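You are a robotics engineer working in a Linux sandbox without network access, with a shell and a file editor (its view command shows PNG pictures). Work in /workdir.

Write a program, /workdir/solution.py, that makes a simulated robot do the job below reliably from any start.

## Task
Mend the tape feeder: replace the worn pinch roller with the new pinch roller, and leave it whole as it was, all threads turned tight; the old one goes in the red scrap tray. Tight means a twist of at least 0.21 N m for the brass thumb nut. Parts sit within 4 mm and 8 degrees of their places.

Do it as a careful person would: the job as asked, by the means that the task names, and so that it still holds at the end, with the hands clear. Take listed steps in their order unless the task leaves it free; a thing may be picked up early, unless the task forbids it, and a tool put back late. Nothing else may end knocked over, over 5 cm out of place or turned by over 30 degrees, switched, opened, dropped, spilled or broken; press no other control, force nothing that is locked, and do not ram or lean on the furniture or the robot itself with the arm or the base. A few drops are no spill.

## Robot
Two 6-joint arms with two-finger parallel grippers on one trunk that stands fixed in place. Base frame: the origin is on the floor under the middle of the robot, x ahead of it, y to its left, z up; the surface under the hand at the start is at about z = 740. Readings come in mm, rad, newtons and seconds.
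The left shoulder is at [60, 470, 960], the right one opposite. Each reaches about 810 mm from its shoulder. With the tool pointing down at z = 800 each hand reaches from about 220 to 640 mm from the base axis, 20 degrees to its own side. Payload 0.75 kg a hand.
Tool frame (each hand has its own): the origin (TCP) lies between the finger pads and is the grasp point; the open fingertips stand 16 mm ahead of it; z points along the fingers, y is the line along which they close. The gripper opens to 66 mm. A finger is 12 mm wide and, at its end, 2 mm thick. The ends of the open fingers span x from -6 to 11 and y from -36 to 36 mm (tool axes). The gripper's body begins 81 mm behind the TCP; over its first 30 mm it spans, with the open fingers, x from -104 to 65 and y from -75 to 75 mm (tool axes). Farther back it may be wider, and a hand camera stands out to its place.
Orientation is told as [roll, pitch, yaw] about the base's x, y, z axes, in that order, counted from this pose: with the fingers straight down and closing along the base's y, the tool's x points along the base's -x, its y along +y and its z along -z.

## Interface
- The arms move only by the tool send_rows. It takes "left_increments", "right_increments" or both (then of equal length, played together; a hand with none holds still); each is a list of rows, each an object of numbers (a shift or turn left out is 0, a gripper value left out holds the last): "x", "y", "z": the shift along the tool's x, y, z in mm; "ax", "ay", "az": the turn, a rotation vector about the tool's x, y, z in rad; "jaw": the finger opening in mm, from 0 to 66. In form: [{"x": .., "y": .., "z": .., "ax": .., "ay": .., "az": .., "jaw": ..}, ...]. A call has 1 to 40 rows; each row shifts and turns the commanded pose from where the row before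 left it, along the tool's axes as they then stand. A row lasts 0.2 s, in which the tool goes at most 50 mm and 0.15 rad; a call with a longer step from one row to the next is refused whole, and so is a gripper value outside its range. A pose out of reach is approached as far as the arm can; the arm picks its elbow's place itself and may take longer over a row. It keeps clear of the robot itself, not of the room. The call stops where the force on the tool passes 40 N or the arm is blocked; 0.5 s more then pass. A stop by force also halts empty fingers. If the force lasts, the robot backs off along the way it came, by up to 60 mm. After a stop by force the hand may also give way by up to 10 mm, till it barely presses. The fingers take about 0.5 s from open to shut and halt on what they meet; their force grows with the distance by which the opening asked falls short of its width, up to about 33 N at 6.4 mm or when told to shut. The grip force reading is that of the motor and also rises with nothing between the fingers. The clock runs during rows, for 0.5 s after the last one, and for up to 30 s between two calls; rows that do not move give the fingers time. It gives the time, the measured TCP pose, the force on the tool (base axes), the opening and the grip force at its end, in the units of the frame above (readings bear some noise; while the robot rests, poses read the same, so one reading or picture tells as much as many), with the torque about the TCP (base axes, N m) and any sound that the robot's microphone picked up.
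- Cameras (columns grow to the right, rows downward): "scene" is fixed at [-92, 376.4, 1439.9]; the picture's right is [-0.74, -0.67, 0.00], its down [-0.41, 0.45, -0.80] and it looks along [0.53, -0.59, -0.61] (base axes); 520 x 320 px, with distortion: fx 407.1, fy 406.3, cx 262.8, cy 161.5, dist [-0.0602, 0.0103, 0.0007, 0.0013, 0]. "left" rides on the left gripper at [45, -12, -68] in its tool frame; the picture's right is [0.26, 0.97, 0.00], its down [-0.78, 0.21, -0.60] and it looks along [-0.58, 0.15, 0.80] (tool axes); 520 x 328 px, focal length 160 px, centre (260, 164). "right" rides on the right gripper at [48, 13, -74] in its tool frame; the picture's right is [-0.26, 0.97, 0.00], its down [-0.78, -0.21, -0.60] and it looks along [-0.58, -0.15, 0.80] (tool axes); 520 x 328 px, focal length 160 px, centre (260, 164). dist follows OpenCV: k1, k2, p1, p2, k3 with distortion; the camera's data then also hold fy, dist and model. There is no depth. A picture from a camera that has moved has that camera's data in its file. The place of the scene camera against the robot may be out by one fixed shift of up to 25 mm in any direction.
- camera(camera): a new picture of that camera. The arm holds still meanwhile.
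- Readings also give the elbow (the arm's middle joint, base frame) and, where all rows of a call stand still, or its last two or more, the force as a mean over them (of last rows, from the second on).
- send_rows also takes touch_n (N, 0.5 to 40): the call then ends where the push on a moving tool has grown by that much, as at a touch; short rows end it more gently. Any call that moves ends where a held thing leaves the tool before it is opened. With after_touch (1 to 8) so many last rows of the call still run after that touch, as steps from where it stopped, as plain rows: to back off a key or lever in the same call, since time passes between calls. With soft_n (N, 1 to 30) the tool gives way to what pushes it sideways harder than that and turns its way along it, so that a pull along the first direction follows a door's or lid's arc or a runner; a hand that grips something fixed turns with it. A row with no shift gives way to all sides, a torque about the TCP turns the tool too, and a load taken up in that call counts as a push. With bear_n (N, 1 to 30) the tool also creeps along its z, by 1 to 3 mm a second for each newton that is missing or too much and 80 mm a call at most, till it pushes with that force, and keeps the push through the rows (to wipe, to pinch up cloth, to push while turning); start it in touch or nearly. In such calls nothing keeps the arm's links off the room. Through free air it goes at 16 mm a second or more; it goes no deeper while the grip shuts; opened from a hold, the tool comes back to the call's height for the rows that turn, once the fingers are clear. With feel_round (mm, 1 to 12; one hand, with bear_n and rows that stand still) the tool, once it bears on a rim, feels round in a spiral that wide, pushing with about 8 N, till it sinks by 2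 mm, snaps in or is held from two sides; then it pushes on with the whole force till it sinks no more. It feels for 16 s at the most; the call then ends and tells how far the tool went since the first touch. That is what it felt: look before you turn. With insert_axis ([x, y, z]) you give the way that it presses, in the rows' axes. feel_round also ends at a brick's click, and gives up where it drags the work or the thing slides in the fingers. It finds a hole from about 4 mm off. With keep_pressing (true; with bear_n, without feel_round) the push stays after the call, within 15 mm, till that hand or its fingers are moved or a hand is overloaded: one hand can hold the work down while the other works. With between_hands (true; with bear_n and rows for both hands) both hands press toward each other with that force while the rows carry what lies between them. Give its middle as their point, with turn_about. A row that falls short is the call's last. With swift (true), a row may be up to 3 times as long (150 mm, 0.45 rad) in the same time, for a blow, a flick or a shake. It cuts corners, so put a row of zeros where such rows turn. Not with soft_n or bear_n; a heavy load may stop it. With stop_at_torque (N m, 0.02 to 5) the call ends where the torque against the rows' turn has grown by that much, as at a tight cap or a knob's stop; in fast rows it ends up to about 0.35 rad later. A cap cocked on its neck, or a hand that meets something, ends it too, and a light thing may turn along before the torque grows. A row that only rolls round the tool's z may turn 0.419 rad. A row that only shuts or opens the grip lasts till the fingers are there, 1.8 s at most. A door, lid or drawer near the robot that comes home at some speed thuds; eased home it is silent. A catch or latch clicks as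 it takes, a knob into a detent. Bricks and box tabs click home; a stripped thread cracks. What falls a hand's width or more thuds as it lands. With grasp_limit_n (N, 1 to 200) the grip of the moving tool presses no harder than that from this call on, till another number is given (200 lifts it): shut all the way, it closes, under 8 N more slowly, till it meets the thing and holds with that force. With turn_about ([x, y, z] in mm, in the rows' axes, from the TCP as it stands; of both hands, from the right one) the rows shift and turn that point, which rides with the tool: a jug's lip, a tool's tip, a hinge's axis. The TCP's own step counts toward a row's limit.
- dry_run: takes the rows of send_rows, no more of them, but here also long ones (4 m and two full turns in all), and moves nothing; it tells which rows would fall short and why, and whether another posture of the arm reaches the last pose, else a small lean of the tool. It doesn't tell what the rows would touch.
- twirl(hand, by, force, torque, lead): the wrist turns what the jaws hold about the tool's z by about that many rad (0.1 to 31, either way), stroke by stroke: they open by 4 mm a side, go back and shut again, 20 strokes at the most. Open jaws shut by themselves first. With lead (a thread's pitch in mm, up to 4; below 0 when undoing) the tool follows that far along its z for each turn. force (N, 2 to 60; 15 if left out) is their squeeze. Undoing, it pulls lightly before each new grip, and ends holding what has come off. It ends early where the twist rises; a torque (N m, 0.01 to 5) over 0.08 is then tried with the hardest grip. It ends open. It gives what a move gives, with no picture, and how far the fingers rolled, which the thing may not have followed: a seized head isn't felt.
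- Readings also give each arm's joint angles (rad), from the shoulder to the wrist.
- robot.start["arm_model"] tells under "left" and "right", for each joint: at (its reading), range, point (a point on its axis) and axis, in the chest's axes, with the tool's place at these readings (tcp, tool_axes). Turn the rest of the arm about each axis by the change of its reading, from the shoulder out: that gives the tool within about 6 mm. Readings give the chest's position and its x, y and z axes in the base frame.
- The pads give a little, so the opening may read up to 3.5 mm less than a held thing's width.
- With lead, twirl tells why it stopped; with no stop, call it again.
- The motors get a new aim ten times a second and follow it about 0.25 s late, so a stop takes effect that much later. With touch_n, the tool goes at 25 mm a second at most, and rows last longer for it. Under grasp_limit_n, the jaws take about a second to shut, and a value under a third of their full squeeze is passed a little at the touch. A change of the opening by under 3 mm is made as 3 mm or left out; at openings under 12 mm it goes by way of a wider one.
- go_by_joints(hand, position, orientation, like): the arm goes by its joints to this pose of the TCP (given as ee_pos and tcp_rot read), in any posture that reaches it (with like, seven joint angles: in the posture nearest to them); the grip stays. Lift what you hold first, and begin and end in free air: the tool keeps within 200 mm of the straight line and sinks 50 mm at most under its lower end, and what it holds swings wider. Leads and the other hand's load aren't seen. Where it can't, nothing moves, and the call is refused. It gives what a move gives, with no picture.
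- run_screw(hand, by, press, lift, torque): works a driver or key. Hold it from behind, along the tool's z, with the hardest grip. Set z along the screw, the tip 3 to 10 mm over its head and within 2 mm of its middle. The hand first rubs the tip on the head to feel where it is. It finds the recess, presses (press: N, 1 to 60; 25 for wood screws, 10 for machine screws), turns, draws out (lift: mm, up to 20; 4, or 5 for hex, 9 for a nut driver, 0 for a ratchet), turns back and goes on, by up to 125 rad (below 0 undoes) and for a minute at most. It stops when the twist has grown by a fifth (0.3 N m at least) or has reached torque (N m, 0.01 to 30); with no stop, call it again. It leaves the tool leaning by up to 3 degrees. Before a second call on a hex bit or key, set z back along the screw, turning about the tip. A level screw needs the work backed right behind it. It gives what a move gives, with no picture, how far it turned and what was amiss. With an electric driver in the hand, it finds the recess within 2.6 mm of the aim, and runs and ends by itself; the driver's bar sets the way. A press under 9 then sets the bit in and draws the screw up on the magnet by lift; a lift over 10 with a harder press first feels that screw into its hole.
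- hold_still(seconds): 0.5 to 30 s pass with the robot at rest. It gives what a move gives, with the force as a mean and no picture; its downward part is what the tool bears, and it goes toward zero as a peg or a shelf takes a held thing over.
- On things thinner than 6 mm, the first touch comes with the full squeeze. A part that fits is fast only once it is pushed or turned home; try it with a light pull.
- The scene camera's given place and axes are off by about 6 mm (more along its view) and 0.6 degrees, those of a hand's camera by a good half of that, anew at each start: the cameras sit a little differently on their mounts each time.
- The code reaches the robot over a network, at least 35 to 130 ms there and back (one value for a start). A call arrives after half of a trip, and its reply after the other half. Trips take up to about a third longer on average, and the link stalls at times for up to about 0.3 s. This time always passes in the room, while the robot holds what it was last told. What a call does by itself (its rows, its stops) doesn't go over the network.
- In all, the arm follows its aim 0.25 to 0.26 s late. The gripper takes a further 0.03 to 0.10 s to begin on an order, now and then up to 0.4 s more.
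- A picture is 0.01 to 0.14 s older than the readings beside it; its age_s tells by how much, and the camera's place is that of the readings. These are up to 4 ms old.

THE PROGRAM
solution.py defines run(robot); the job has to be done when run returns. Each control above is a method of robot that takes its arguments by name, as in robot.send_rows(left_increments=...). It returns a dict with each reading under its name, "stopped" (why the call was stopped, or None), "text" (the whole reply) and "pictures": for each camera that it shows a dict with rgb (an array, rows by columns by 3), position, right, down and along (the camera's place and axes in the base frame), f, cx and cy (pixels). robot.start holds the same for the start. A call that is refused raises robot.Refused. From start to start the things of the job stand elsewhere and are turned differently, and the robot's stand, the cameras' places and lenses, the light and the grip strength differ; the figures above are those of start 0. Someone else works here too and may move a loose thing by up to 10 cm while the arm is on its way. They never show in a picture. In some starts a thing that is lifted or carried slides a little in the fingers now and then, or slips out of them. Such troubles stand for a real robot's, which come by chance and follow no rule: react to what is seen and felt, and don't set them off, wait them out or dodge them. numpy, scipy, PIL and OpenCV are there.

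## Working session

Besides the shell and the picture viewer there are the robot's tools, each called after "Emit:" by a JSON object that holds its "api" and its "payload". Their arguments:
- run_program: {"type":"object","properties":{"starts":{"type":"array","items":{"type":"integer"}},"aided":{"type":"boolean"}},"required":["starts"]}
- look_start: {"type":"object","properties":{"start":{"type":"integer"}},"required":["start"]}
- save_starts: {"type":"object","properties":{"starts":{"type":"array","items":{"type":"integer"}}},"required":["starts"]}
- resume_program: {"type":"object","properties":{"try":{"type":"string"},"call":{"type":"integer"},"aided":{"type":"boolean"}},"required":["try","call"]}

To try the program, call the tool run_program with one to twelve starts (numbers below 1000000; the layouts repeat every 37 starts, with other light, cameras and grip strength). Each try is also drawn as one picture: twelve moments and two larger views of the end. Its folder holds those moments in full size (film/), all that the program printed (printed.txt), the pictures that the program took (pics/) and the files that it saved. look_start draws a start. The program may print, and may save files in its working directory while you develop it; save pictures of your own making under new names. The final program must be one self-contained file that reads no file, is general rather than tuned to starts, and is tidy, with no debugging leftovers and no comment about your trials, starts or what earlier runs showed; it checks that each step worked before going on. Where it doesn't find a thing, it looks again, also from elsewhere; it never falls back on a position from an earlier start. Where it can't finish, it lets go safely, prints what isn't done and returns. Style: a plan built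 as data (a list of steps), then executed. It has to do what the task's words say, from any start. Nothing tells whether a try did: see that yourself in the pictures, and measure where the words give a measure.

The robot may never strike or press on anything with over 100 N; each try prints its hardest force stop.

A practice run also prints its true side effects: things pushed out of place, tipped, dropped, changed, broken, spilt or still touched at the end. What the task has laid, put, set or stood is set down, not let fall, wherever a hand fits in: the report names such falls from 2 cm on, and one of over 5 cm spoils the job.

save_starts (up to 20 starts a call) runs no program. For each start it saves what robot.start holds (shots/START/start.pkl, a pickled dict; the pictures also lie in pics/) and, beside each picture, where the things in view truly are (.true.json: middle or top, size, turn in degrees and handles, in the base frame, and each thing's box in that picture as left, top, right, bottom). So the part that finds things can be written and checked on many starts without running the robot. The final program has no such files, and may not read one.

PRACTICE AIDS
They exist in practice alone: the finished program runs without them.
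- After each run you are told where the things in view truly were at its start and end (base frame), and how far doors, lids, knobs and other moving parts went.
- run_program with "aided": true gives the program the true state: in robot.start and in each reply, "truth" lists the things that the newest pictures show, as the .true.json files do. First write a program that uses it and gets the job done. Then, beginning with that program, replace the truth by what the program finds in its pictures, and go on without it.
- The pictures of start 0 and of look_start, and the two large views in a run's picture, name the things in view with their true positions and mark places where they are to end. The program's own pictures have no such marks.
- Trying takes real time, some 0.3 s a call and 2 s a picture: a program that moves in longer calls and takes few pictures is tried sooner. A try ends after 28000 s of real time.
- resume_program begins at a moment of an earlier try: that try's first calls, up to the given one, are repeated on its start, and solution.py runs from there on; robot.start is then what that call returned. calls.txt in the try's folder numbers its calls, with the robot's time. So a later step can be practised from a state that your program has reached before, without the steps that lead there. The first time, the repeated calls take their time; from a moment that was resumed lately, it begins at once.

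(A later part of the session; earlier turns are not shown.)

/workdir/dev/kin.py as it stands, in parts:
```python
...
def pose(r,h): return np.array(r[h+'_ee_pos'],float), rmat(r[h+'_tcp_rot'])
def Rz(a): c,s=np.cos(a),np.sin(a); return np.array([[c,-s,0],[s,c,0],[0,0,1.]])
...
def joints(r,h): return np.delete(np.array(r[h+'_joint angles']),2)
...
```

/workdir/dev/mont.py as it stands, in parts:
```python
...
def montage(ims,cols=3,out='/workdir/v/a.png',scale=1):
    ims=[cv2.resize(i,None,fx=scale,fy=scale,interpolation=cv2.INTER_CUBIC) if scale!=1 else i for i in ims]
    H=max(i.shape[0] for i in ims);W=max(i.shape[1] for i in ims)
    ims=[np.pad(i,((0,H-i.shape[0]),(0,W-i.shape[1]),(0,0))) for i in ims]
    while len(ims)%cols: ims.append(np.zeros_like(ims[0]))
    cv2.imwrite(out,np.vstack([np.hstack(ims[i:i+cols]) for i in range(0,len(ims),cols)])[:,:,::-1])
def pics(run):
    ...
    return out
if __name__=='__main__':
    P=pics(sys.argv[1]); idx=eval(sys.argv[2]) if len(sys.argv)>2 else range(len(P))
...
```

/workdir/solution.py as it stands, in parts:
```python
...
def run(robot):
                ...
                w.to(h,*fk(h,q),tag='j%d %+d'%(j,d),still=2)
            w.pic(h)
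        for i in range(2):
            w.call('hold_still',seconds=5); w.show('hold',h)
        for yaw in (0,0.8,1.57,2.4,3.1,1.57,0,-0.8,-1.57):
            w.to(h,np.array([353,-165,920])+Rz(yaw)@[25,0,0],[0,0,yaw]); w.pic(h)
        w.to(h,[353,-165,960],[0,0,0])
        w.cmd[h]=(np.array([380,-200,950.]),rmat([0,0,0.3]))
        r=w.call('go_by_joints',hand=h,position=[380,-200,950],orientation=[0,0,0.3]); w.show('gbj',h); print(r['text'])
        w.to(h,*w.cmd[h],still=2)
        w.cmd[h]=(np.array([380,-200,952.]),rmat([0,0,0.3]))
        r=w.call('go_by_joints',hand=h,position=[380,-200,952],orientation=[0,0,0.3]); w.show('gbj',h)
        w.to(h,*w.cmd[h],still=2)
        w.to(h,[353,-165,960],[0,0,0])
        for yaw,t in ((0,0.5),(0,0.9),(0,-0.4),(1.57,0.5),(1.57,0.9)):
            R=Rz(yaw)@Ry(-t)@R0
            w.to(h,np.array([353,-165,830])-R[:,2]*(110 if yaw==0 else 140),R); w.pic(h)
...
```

View /workdir/v/a.png

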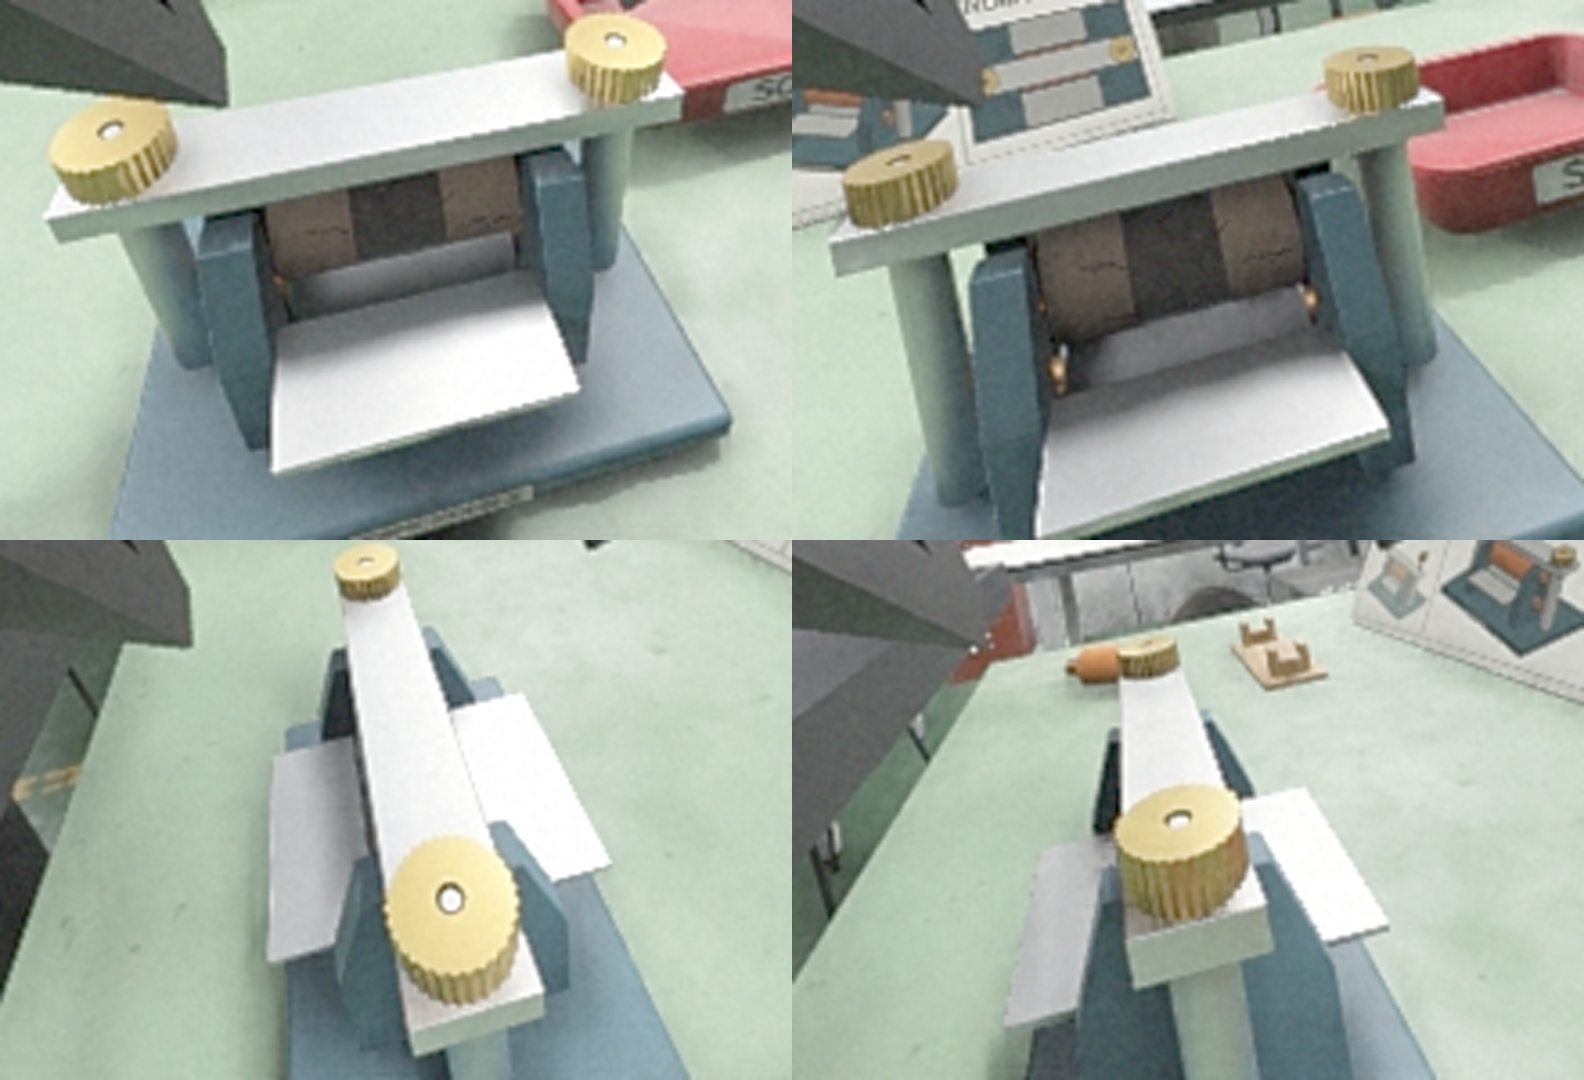

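```bash
cd /workdir; cat > dev/trk.py <<'EOF'
from kin import *
class Solid:
    """A convex prism: a polygon in the plane of two axes, drawn out along the third."""
    def __init__(s,poly,axis,lo,hi,paint,smooth=False,skip=()):
        poly=np.array(poly,float); n=len(poly)
        if np.sum(poly[:,0]*np.roll(poly[:,1],-1)-poly[:,1]*np.roll(poly[:,0],-1))<0: poly=poly[::-1]
        def lift(xy,w): return np.roll(np.c_[xy,np.full(len(xy),float(w))],axis+1,axis=1)
        A,B=lift(poly,lo),lift(poly,hi); d=np.roll(poly,-1,0)-poly
        N=lift(np.c_[d[:,1],-d[:,0]]/np.linalg.norm(d,axis=1)[:,None],0); U=np.tile(np.eye(3)[axis],(n,1))
        s.normals=np.vstack([N,U[:1],-U[:1]]); s.offsets=np.r_[np.sum(N*A,1),hi,-lo]
        s.a=np.vstack([A,B,A]); s.b=np.vstack([np.roll(A,-1,0),np.roll(B,-1,0),B])
        s.n1=np.vstack([N,N,N]); s.n2=np.vstack([-U,U,np.roll(N,1,0)])
        s.smooth=np.r_[np.zeros(2*n,bool),np.full(n,smooth)]; s.paint=paint
        s.corners=np.vstack([A,B])
def box(x,y,z,paint): return Solid([(x[0],y[0]),(x[1],y[0]),(x[1],y[1]),(x[0],y[1])],2,z[0],z[1],paint)
def rod(c,r,axis,lo,hi,paint,n=24):
    t=np.arange(n)*2*np.pi/n; r=r/(1-(np.pi/n)**2/3)
    return Solid(np.c_[c[0]+r*np.cos(t),c[1]+r*np.sin(t)],axis,lo,hi,paint,True)
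class Model:
    def __init__(s,solids,gap=3.,counts=None):
        s.solids=solids; cat=lambda k:np.concatenate([getattr(o,k) for o in solids])
        a,b=cat('a'),cat('b'); L=np.linalg.norm(b-a,axis=1)
        s.counts=np.maximum(1,np.round(L/gap)).astype(int) if counts is None else counts
        e=np.repeat(np.arange(len(a)),s.counts); f=np.concatenate([(np.arange(k)+.5)/k for k in s.counts])
        s.p=a[e]+(b-a)[e]*f[:,None]; s.t=((b-a)/L[:,None])[e]; s.n1=cat('n1')[e]; s.n2=cat('n2')[e]; s.smooth=cat('smooth')[e]
        s.owner=np.repeat(np.arange(len(solids)),[len(o.a) for o in solids])[e]; s.edge=e
    def hidden(s,P,eye,owner=None):
        D=eye-P; D=D/np.linalg.norm(D,axis=1)[:,None]; out=np.zeros(len(P),bool)
        for i,o in enumerate(s.solids):
            den=D@o.normals.T; num=o.offsets-P@o.normals.T
            t=num/np.where(abs(den)<1e-9,1e-9,den)
            t0=np.where(den<0,t,-1e9).max(1); t1=np.where(den>=0,t,1e9).min(1)
            hit=t1>np.maximum(t0,0)+0.3
            out|=hit if owner is None else hit&(owner!=i)
        return out
    def visible(s,eye):
        v=eye-s.p; f1=np.sum(v*s.n1,1)>0; f2=np.sum(v*s.n2,1)>0
        i=np.flatnonzero(np.where(s.smooth,f1!=f2,f1|f2))
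        i=i[~s.hidden(s.p[i],eye,s.owner[i])]
        return i,(f1!=f2)[i]
def T_of(p,R): T=np.eye(4); T[:3,:3]=R; T[:3,3]=p; return T
def inv(T): return T_of(-T[:3,:3].T@T[:3,3],T[:3,:3].T)
def app(T,P): return np.asarray(P)@T[:3,:3].T+T[:3,3]
def expT(x): return T_of(x[:3],Rot.from_rotvec(x[3:]).as_matrix())
def logT(T): return np.r_[T[:3,3],Rot.from_matrix(T[:3,:3]).as_rotvec()]
def camT(pic):
    M=np.c_[pic['right'],pic['down'],pic['along']]; U,_,V=np.linalg.svd(M); return T_of(pic['position'],U@V)
def proj(pic,P):
    z=np.maximum(P[...,2],1e-3); x,y=P[...,0]/z,P[...,1]/z
    if 'dist' in pic:
        k1,k2,p1,p2,k3=pic['dist']; r=np.minimum(x*x+y*y,1.5); g=1+k1*r+k2*r*r+k3*r**3
        x,y=x*g+2*p1*x*y+p2*(r+2*x*x),y*g+p1*(r+2*y*y)+2*p2*x*y
    return np.stack([pic['cx']-OFF+pic['f']*x,pic['cy']-OFF+pic.get('fy',pic['f'])*y],-1)
OFF=0.5
def sample(im,uv):
    return cv2.remap(im,uv[...,0].astype(np.float32),uv[...,1].astype(np.float32),cv2.INTER_LINEAR,borderMode=cv2.BORDER_REPLICATE)
def prep(pic):
    if 'lab' not in pic:
        f=np.sqrt(pic['rgb'].astype(np.float32)/255)*100
        l=f.mean(2); g=np.dstack([cv2.GaussianBlur(l,(0,0),.6),cv2.GaussianBlur(1.5*(f[...,0]-f[...,1]),(0,0),.9),cv2.GaussianBlur(1.5*(f[...,2]-(f[...,0]+f[...,1])/2),(0,0),.9)])
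        pic['lab']=g
    return pic['lab']
def match(pic,m,T,reach,block=None):
    """T: model->camera"""
    im=prep(pic); i,sil=m.visible(inv(T)[:3,3]); P=app(T,m.p[i]); uv=proj(pic,P)
    t=proj(pic,app(T,m.p[i]+m.t[i]*.5))-uv; ln=np.linalg.norm(t,axis=1)+1e-9; t/=ln[:,None]; n=np.c_[-t[:,1],t[:,0]]
    H,W=im.shape[:2]; ok=(P[:,2]>15)&(uv[:,0]>3)&(uv[:,0]<W-4)&(uv[:,1]>3)&(uv[:,1]<H-4)
    if block is not None and ok.any(): ok[ok]=sample(block,uv[ok][None])[0]<.01
    i,uv,t,n,ln,sil=i[ok],uv[ok],t[ok],n[ok],ln[ok],sil[ok]
    if not len(i): return i,uv,n,np.zeros(0),np.zeros(0)
    s=np.arange(-reach-1,reach+1.01,.5); G=uv[:,None]+s[None,:,None]*n[:,None]
    prof=sum(sample(im,G+k*t[:,None]) for k in (-1,0,1))/3
    g=np.linalg.norm(prof[:,2:]-prof[:,:-2],axis=2); s=s[1:-1]
    peak=(g[:,1:-1]>=g[:,:-2])&(g[:,1:-1]>g[:,2:])
    sc=peak*np.minimum(g[:,1:-1],8)*np.exp(-.5*(s[1:-1]/(.6*reach))**2)
    k=sc.argmax(1)+1; r=np.arange(len(i)); a,b,c=g[r,k-1],g[r,k],g[r,k+1]
    d=s[k]+.25*np.clip((a-c)/np.minimum(a-2*b+c,-1e-6),-1,1)
    w=np.clip((b-1.2)/4,0,1)*(sc.max(1)>0)*np.minimum(1,ln*3)
    return i,uv+d[:,None]*n,n,w,d
def fit(pic,m,T,sig=(15,15,15,.06,.06,.06),reaches=(10,8,6,4,3,2,2),block=None):
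    T0=T; Pi=1/np.array(sig)**2
    for reach in reaches:
        i,uv,n,w,d=match(pic,m,T,reach,block)
        for _ in range(3):
            res=lambda T:np.sum((proj(pic,app(T,m.p[i]))-uv)*n,1)
            r=res(T); J=np.stack([(res(T@expT(e*1e-4))-r)/1e-4 for e in np.eye(6)],1)
            c=.25*reach; ww=w/(1+(r/c)**2)**2/(.5*reach)**2
            x=logT(inv(T0)@T); H=J.T@(J*ww[:,None])+np.diag(Pi)
            T=T@expT(-np.linalg.solve(H,J.T@(ww*r)+Pi*x))
    return T,np.sum(w*(abs(r)<.7))/max(1,len(w)),np.sqrt(np.diag(np.linalg.inv(H)))
def draw(pic,m,T,k=3,crop=True,gamma=.7,im=None,col=(255,0,255)):
    i,_=m.visible(inv(T)[:3,3]); uv=proj(pic,app(T,m.p[i]))
    if im is None: im=cv2.resize((255*(pic['rgb']/255.)**gamma).astype(np.uint8),None,fx=k,fy=k,interpolation=cv2.INTER_CUBIC)
    for u in uv:
        if abs(u).max()<2000: cv2.circle(im,tuple(np.round(((u+.5)*k-.5)*8).astype(int)),8,col,-1,cv2.LINE_AA,3)
    if crop:
        c=np.clip((np.median(uv,0)*k).astype(int),[130*k,90*k],[390*k,238*k]); im=im[c[1]-90*k:c[1]+90*k,c[0]-130*k:c[0]+130*k]
    return im
PAR=dict(tb=10,bx=87.5,by=57.5,ci=38,co=50,cyb=30,cz1=45,cyt=20,cz2=78,gx=35,gy0=20,gz0=47,gy1=58,gz1=38,pr=8,bz=87,nr=14,bw=14,bl=85,hr=3,rl=35,dl=35,slot=8)
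def feeder(P,bridge=True,nuts=(1,1),roller=True):
    P=type('P',(),P); S=[box((-P.bx,P.bx),(-P.by,P.by),(0,P.tb),'blue')]
    for s in (-1,1):
        for t in (-1,1):
            S.append(Solid([(t*P.slot,P.tb),(t*P.cyb,P.tb),(t*P.cyb,P.cz1),(t*P.cyt,P.cz2),(t*P.slot,P.cz2)],0,min(s*P.ci,s*P.co),max(s*P.ci,s*P.co),'blue'))
        S.append(Solid([(s*P.gy0,P.gz0),(s*P.gy1,P.gz1),(s*P.gy1,P.gz1-2),(s*P.gy0,P.gz0-2)],0,-P.gx,P.gx,'white'))
        S.append(rod((70*s,0),P.pr,2,P.tb,P.bz,'steel'))
        if nuts[s>0]: S.append(rod((70*s,0),P.nr,2,97,109,'brass'))
    S.append(rod((0,32),16,0,-P.dl,P.dl,'steel'))
    if roller: S.append(rod((0,66),18,0,-P.rl,P.rl,'worn'))
    if bridge: S.append(box((-P.bl,P.bl),(-P.bw,P.bw),(P.bz,97),'white'))
    return S
def darkmask(pic):
    v=cv2.GaussianBlur(pic['rgb'],(0,0),1).astype(int); m=((v.max(2)<75)&(v.max(2)-v.min(2)<14)).astype(np.uint8); m[:112]=0
    m=cv2.morphologyEx(m,cv2.MORPH_OPEN,np.ones((3,3)))
    return cv2.dilate(m,np.ones((7,7))).astype(np.float32)
EOF
cat > dev/t1.py <<'EOF'
from trk import *; from mont import *
P=pics('004'); m=Model(feeder(PAR))
F=T_of([353,-165,740],Rz(np.radians(-92)))
ims=[]; out=[]
rng=np.random.default_rng(0)
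for k in range(len(P)):
    h,pic,r,_=P[k]; T0=inv(camT(pic))@F; blk=darkmask(pic); best=None
    for j in range(25):
        d=rng.normal(size=6)*[4,4,4,.03,.03,.02]*(j>0)
        T,q,sd=fit(pic,m,expT(d)@T0,block=blk)
        if best is None or q>best[1]: best=(T,q,sd)
    T,q,sd=best; C=F@inv(T); C0=camT(pic)
    print(k,round(q,2),np.round(C[:3,3]-C0[:3,3],1),np.round(np.degrees(logT(C@inv(C0))[3:]),2),np.round(sd[:3],2),np.round(np.degrees(sd[3:]),2))
    out.append(T); ims.append(draw(pic,m,T))
pickle.dump(out,open('/workdir/v/T004.pkl','wb'))
montage([ims[i] for i in (7,8,16,17,19,20)],cols=2)
EOF
cd dev; time python3 t1.py
```

```text
0 0.48 [ 0.3 -3.9 -2.7] [0.4  1.06 1.11] [0.21 0.2  0.41] [0.14 0.2  0.11]
1 0.49 [ 0.5 -3.5 -3.1] [0.32 1.05 1.1 ] [0.22 0.21 0.41] [0.14 0.2  0.11]
2 0.48 [ 0.6 -3.8 -3. ] [0.4  1.17 1.12] [0.2  0.21 0.4 ] [0.14 0.19 0.11]
3 0.48 [ 0.5 -3.7 -3.3] [0.34 1.02 1.12] [0.21 0.2  0.41] [0.13 0.2  0.1 ]
4 0.48 [ 1.  -4.1 -2.6] [0.49 1.16 1.15] [0.21 0.21 0.41] [0.14 0.2  0.11]
5 0.48 [ 0.6 -3.9 -3.1] [0.37 1.09 1.12] [0.24 0.2  0.4 ] [0.13 0.22 0.11]
6 0.48 [ 0.4 -3.7 -3.3] [0.31 1.04 1.1 ] [0.2  0.2  0.41] [0.13 0.19 0.11]
7 0.5 [ 0.1 -3.5 -2.9] [0.39 0.9  0.98] [0.18 0.19 0.28] [0.12 0.17 0.08]
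8 0.49 [ 1.9 -4.1 -3.9] [0.71 0.76 1.04] [0.25 0.19 0.35] [0.12 0.2  0.09]
9 0.49 [ 3.6 -5.7 -2.2] [1.36 1.05 1.15] [0.36 0.21 0.47] [0.15 0.29 0.13]
10 0.57 [ 2.7 -2.1 -6. ] [1.38 1.38 0.84] [0.29 0.2  0.43] [0.13 0.22 0.1 ]
11 0.53 [ 2.  -1.  -5.3] [1.23 1.61 0.91] [0.18 0.16 0.26] [0.11 0.17 0.08]
12 0.48 [ 2.  -3.  -5.2] [1.07 0.4  1.14] [0.34 0.24 0.48] [0.16 0.3  0.13]
13 0.48 [ 0.5 -3.7 -3.1] [0.35 0.94 0.94] [0.18 0.19 0.27] [0.12 0.16 0.08]
14 0.47 [-0.6 -2.1 -3.2] [0.23 1.31 0.9 ] [0.19 0.19 0.35] [0.12 0.19 0.1 ]
15 0.54 [-1.5  2.3 -1.2] [0.05 1.27 1.07] [0.39 0.18 0.45] [0.14 0.3  0.14]
16 0.55 [ 3.4 -3.3 -3.8] [-1.23  1.12 -0.01] [0.14 0.19 0.23] [0.17 0.16 0.18]
17 0.52 [ 6.6 -5.7 -3.3] [-1.79  0.48 -0.6 ] [0.13 0.45 0.17] [0.32 0.13 0.28]
18 0.53 [-0.7 -4.9 -1.1] [1.6  0.93 1.31] [0.24 0.21 0.39] [0.13 0.21 0.1 ]
19 0.47 [ 2.9  1.2 -2.2] [ 1.2  -0.36  0.78] [0.55 0.21 0.48] [0.14 0.2  0.13]
20 0.4 [ 4.   3.4 -2.2] [ 1.41 -1.84 -0.32] [0.83 0.23 0.45] [0.15 0.2  0.15]
real	0m52.318s
user	0m51.745s
sys	0m0.368s
```

View /workdir/v/a.png

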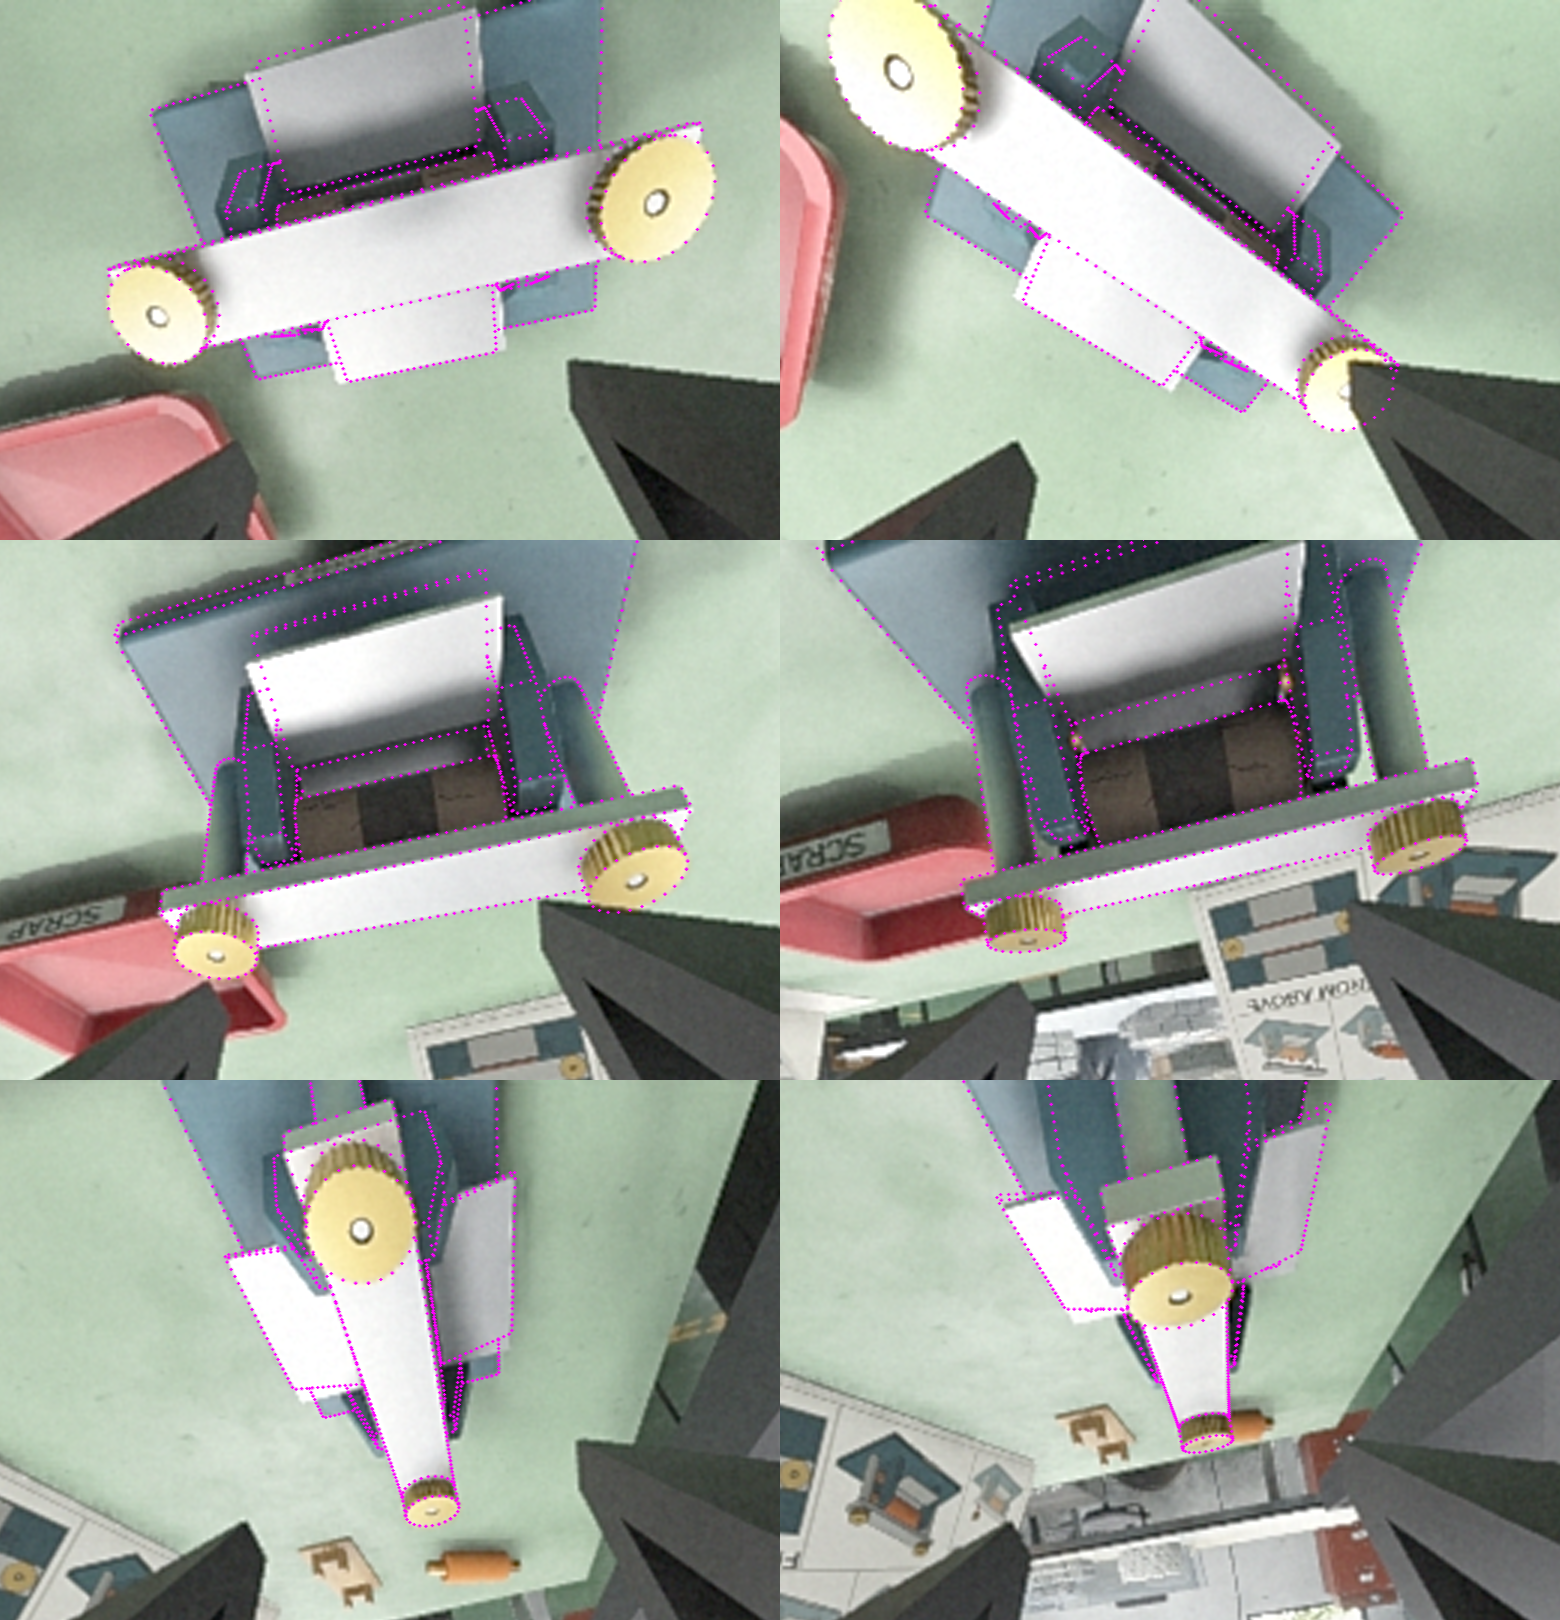

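```bash
cd /workdir/dev; cat > ba.py <<'EOF'
from trk import *; from mont import *
def ba(views,P,free,build,reaches=(5,4,3,3,2,2,1.5,1.5),verbose=True):
    # views: list of [pic,T,block,kwargs]
    P=dict(P)
    for reach in reaches:
        K=len(free); H=np.eye(K)*0.05; g=np.zeros(K); keep=[]; cache={}
        for v in views:
            pic,T,blk,kw=v; key=str(kw)
            if key not in cache:
                m=Model(build(P,**kw),gap=2.); cache[key]=(m,[Model(build({**P,f:P[f]+1e-3},**kw),counts=m.counts).p for f in free])
            m,dp=cache[key]
            i,uv,n,w,d=match(pic,m,T,reach,blk)
            res=lambda T,p:np.sum((proj(pic,app(T,p[i]))-uv)*n,1)
            r=res(T,m.p); A=np.stack([(res(T@expT(e*1e-4),m.p)-r)/1e-4 for e in np.eye(6)],1); B=np.stack([(res(T,p)-r)/1e-3 for p in dp],1)
            ww=w/(1+(r/(.4*reach))**2)**2
            AA=np.linalg.inv(A.T@(A*ww[:,None])); AB=A.T@(B*ww[:,None]); Ar=A.T@(ww*r)
            H+=B.T@(B*ww[:,None])-AB.T@AA@AB; g+=B.T@(ww*r)-AB.T@AA@Ar; keep.append((AA,AB,Ar,np.sum(w*(abs(r)<.7))/len(w)))
        dx=-np.linalg.solve(H,g)
        for f,x in zip(free,dx): P[f]+=x
        for v,(AA,AB,Ar,_) in zip(views,keep): v[1]=v[1]@expT(-AA@(Ar+AB@dx))
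        if verbose: print(reach,round(np.mean([k[3] for k in keep]),3))
    print({f:(round(float(P[f]),2),round(float(s),2)) for f,s in zip(free,np.sqrt(np.diag(np.linalg.inv(H))))})
    return P
if __name__=='__main__':
    Pc=pics('004'); Ts=pickle.load(open('/workdir/v/T004.pkl','rb'))
    idx=[0,7,8,9,10,11,14,15,16,17,18,19,20]
    V=[[Pc[k][1],Ts[k],darkmask(Pc[k][1]),{}] for k in idx]
    P={**PAR,'gx':37,'gy1':52,'gz1':42,'cyb':34,'cyt':22}
    P=ba(V,P,[k for k in PAR if k not in('bl','hr','slot')],feeder)
    m=Model(feeder(P))
    montage([draw(V[idx.index(k)][0],m,V[idx.index(k)][1]) for k in (7,8,16,17,19,20)],cols=2)
EOF
time python3 ba.py
```

```text
5 0.482
4 0.651
3 0.722
3 0.734
2 0.743
2 0.744
1.5 0.745
1.5 0.745
{'tb': (11.55, 0.29), 'bx': (86.76, 0.14), 'by': (57.08, 0.09), 'ci': (38.17, 0.06), 'co': (51.65, 0.08), 'cyb': (33.73, 0.11), 'cz1': (49.22, 0.46), 'cyt': (22.04, 0.08), 'cz2': (81.48, 0.15), 'gx': (38.09, 0.05), 'gy0': (20.94, 0.05), 'gz0': (45.93, 0.19), 'gy1': (54.72, 0.05), 'gz1': (46.18, 0.13), 'pr': (7.67, 0.08), 'bz': (87.4, 0.11), 'nr': (13.69, 0.03), 'bw': (13.98, 0.03), 'rl': (35.08, 0.12), 'dl': (35.1, 0.28)}
real	0m4.782s
user	0m4.794s
sys	0m0.187s
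```

View /workdir/v/a.png

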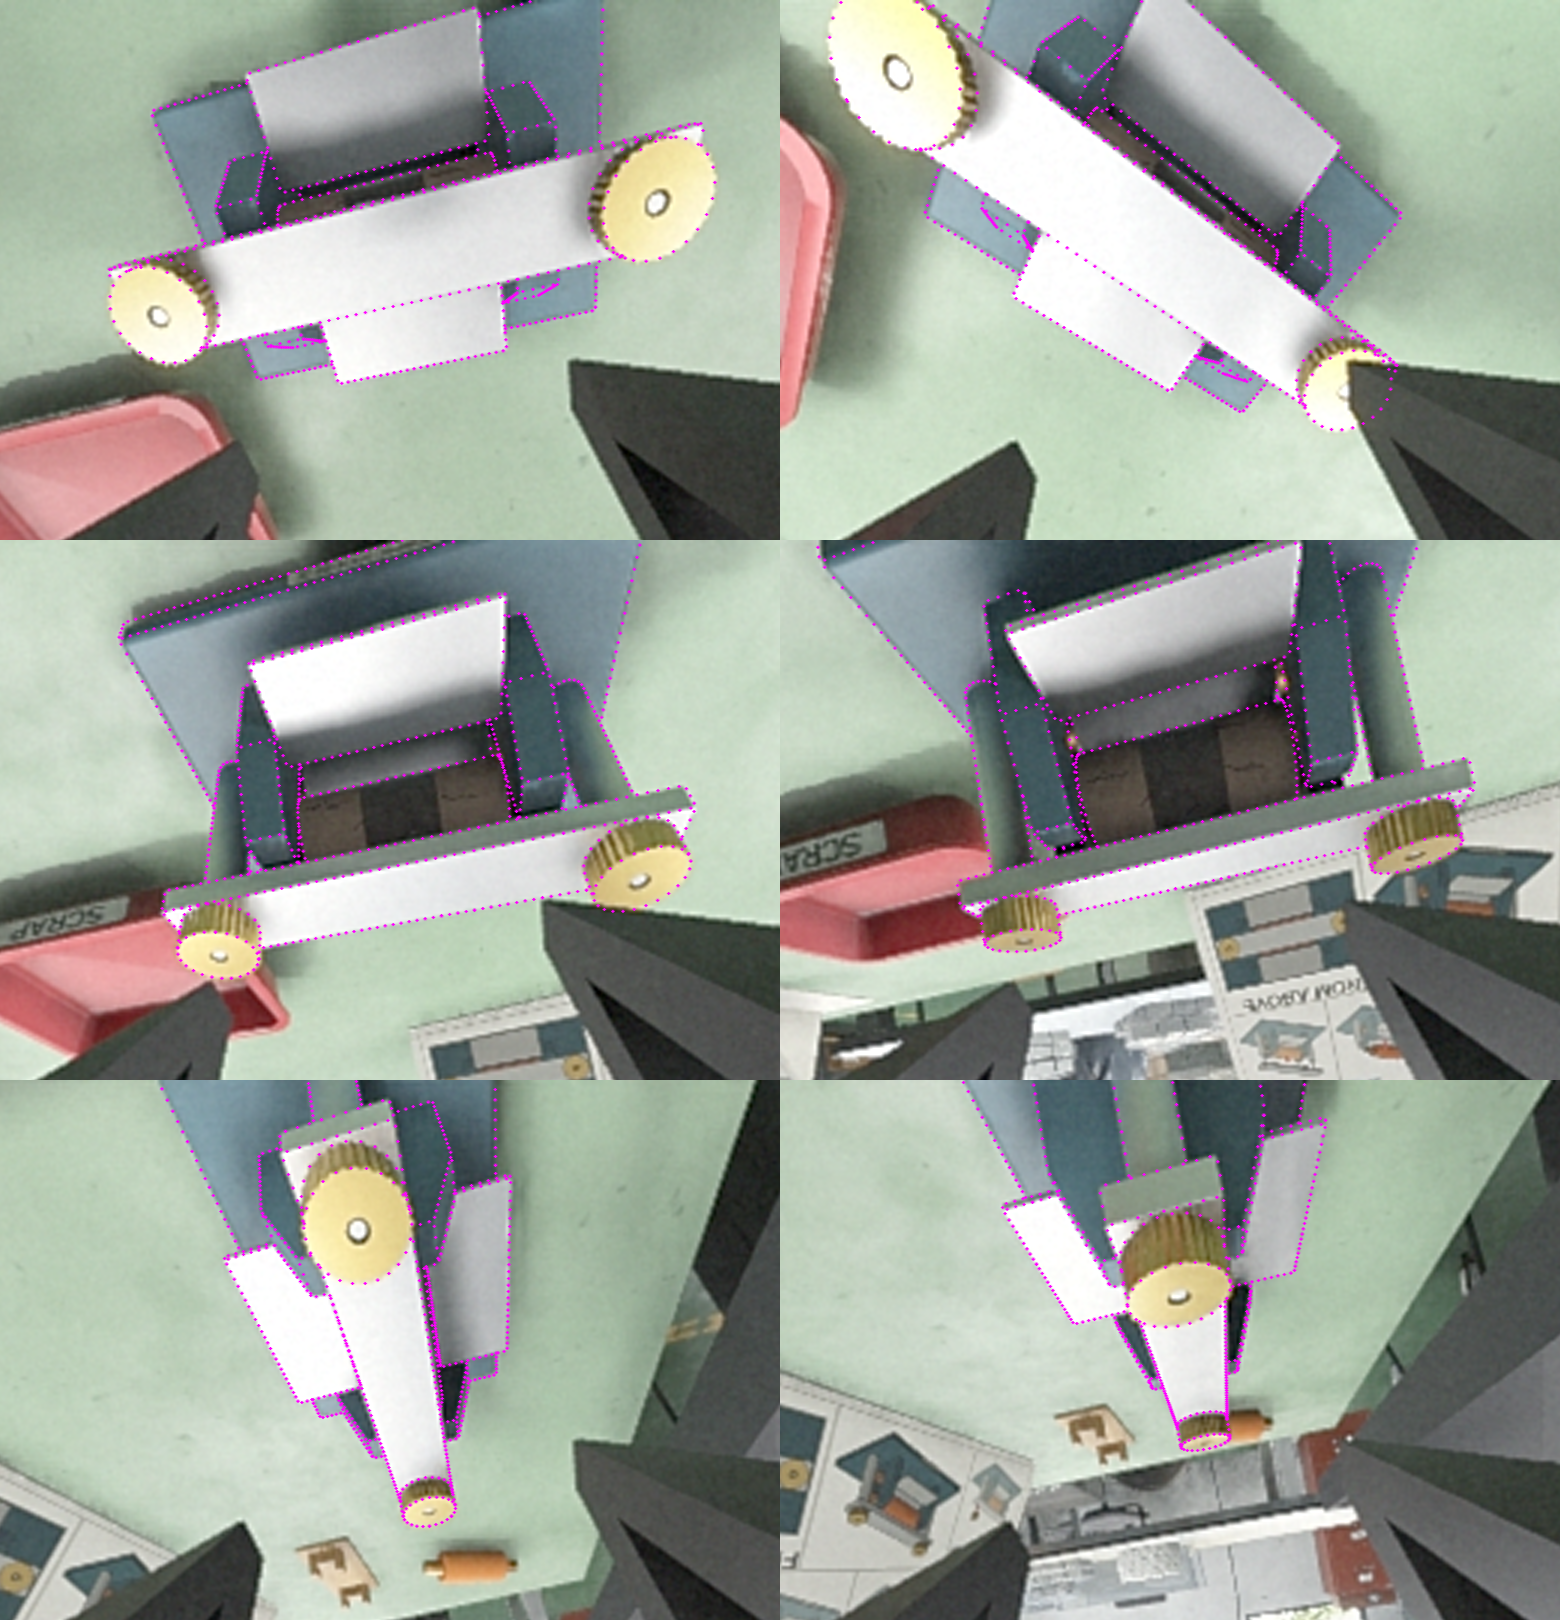

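```bash
cd /workdir/dev; sed -i 's/^PAR=.*/PAR=dict(tb=11.7,bx=86.9,by=57.1,ci=38.1,co=51.7,cyb=33.8,cz1=49,cyt=22,cz2=81.6,gx=38.05,gy0=21,gz0=46,gy1=54.8,gz1=46,pr=7.8,bz=87.2,nr=13.7,bw=14,bl=85,hr=3,rl=35,dl=35,slot=8)/' trk.py; cat > t1.py <<'EOF'
from trk import *; from mont import *
m=Model(feeder(PAR))
rng=np.random.default_rng(0)
for run,F in (('003',T_of([368.6,-23,740],Rz(np.radians(-174.5)))),('004',T_of([353,-165,740],Rz(np.radians(-91.7))))):
  P=pics(run)
  for k in range(len(P)):
    h,pic,r,_=P[k]
    if h=='scene': continue
    T0=inv(camT(pic))@F; blk=darkmask(pic); best=None
    for j in range(20):
        d=rng.normal(size=6)*[6,6,6,.04,.04,.03]*(j>0)
        T,q,sd=fit(pic,m,expT(d)@T0,block=blk)
        if best is None or q>best[1]: best=(T,q,sd)
        if q>.65: break
    T,q,sd=best; C=F@inv(T); C0=camT(pic); tool=T_of(*pose(r,h)); tt=C@inv(C0)@tool
    print(k,round(q,2),'cam',np.round(C[:3,3]-C0[:3,3],1),'tcp',np.round(tt[:3,3]-tool[:3,3],1),np.round(np.degrees(logT(C@inv(C0))[3:]),2),joints(r,h))
P=pics('003'); Q=pics('004')
g=lambda im:(255*(im/255.)**0.5).astype(np.uint8)
montage([g(p[1]['rgb'][100:250,160:380]) for p in (P[3],P[7],P[8],Q[18])],cols=2,scale=3.6)
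EOF
time python3 t1.py
```

```text
0 0.67 cam [-14.2  -8.2   9.3] tcp [-12.2  -8.8  10.6] [-1.27 -1.95  1.13] [1.004 1.012 0.243 0.    1.869 0.998]
1 0.7 cam [-14.4  -6.2  11.6] tcp [-12.2  -7.3  12.9] [-1.64 -2.02  1.02] [ 1.007  1.007  0.365 -0.002  1.758  1.012]
2 0.58 cam [-13.7  -7.2   9.2] tcp [-11.2  -8.5  10.7] [-1.58 -2.28  0.64] [ 1.126  0.846  0.913 -0.002  1.429  1.122]
3 0.63 cam [-8.7  3.6 10.2] tcp [-5.6  2.4 12. ] [-1.41 -1.86  1.11] [ 1.014  0.967  0.389  0.005  1.735 -0.482]
4 0.68 cam [-8.7  1.8  9.6] tcp [-5.2  0.5 11.3] [-1.34 -2.25  1.  ] [ 1.117  0.85   0.892  0.002  1.445 -0.386]
5 0.62 cam [ -4.9 -14.   13.9] tcp [ -3.2 -15.5  12.8] [-1.16 -1.98  1.1 ] [1.018 0.941 0.449 0.007 1.707 2.517]
6 0.41 cam [-4.5 -6.  14.7] tcp [ -2.8 -10.9  11.3] [-3.96 -2.    0.87] [1.121 0.848 0.89  0.    1.445 2.623]
7 0.39 cam [ -0.8 -13.2   3.7] tcp [ -0.7 -15.6   2.1] [-1.85 -0.66  0.87] [ 1.121e+00  8.450e-01  8.950e-01 -2.000e-03  1.440e+00  2.623e+00]
8 0.75 cam [ -5.5 -14.5  13. ] tcp [ -3.5 -16.2  11.6] [-1.37 -2.21  0.69] [ 1.121e+00  8.360e-01  9.040e-01 -2.000e-03  1.435e+00  2.625e+00]
0 0.6 cam [ 0.3 -4.  -2.5] tcp [-0.9 -2.4 -3.5] [0.36 1.09 1.27] [ 0.803  0.244  1.58  -0.002  1.326  0.801]
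1 0.59 cam [ 0.1 -3.7 -3.4] tcp [-0.8 -2.2 -4.3] [0.29 0.93 1.42] [ 0.803  0.251  1.573 -0.003  1.318  0.808]
2 0.59 cam [-0.  -3.8 -3.6] tcp [-1.  -2.1 -4.5] [0.33 0.98 1.44] [ 0.806  0.257  1.571 -0.002  1.318  0.808]
3 0.6 cam [ 0.3 -3.8 -3.5] tcp [-0.6 -2.3 -4.4] [0.3  0.97 1.44] [ 0.806  0.258  1.562 -0.002  1.318  0.808]
4 0.59 cam [ 0.5 -3.9 -3.2] tcp [-0.5 -2.2 -4.1] [0.38 0.99 1.44] [ 0.806  0.26   1.569 -0.003  1.316  0.805]
5 0.6 cam [ 0.2 -4.2 -3.4] tcp [-0.7 -2.6 -4.3] [0.36 0.96 1.42] [ 0.806  0.26   1.571 -0.002  1.311  0.803]
6 0.6 cam [ 0.1 -3.9 -3.4] tcp [-0.8 -2.4 -4.3] [0.29 0.96 1.41] [ 0.806  0.26   1.567 -0.002  1.319  0.803]
7 0.71 cam [ 0.1 -3.7 -2.9] tcp [-0.8 -2.1 -3.8] [0.41 0.95 1.36] [ 0.766  0.344  1.569 -0.002  1.236  0.77 ]
8 0.71 cam [ 1.8 -4.3 -3.9] tcp [ 0.2 -2.4 -4.1] [0.72 0.73 1.34] [ 0.803  0.368  1.534 -0.003  1.239  0.017]
9 0.76 cam [ 3.2 -3.2 -4.3] tcp [ 1.  -1.5 -3.6] [1.07 0.86 1.36] [ 0.843  0.37   1.553 -0.002  1.232 -0.724]
10 0.81 cam [ 2.7 -1.6 -5.2] tcp [ 0.2 -0.7 -3.7] [1.21 1.27 1.26] [ 0.862  0.328  1.641 -0.005  1.203 -1.527]
11 0.72 cam [ 2.3 -0.6 -5.5] tcp [-0.1 -0.2 -3.8] [1.19 1.67 1.22] [ 0.855  0.276  1.716 -0.009  1.176 -2.236]
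12 0.73 cam [ 3.2 -3.2 -4.6] tcp [ 0.9 -1.6 -3.9] [1.01 0.85 1.41] [ 0.848  0.346  1.571 -0.005  1.223 -0.731]
13 0.71 cam [ 0.3 -4.  -3.2] tcp [-0.6 -2.3 -4. ] [0.39 0.91 1.34] [ 0.766  0.347  1.569 -0.003  1.225  0.757]
14 0.76 cam [-0.7 -2.2 -3.5] tcp [-1.4 -1.4 -4.2] [0.2  1.35 1.27] [ 0.749  0.325  1.642 -0.002  1.201  1.539]
15 0.79 cam [-0.8 -0.8 -3.8] tcp [-1.9 -0.5 -3.8] [0.43 1.7  1.31] [ 7.610e-01  2.650e-01  1.730e+00 -2.000e-03  1.166e+00  2.332e+00]
16 0.77 cam [ 3.7 -4.7 -3.9] tcp [ 2.9 -5.  -5.1] [-1.14  1.17  0.42] [ 1.124  0.101  2.037 -0.576  0.901  1.459]
17 0.35 cam [ 6.7  0.3 -1.6] tcp [ 6.9  2.8 -2.7] [-0.83  0.86  1.68] [ 1.401  0.166  2.238 -1.162  0.979  2.224]
18 0.74 cam [-0.4 -4.9 -1.3] tcp [-1.6 -2.  -1.9] [1.59 1.01 1.6 ] [0.637 0.604 1.183 0.23  1.688 0.632]
19 0.72 cam [ 3.2  1.1 -4.4] tcp [ 2.2  2.4 -2.2] [ 1.52 -0.56  1.1 ] [ 0.456  0.021  2.037  0.545  0.96  -1.396]
20 0.71 cam [ 5.3  3.  -2.7] tcp [5.3 3.3 0.4] [ 1.76 -1.95  0.17] [ 0.136  0.079  2.274  1.115  1.019 -2.185]
real	0m31.666s
user	0m29.787s
sys	0m0.168s
```

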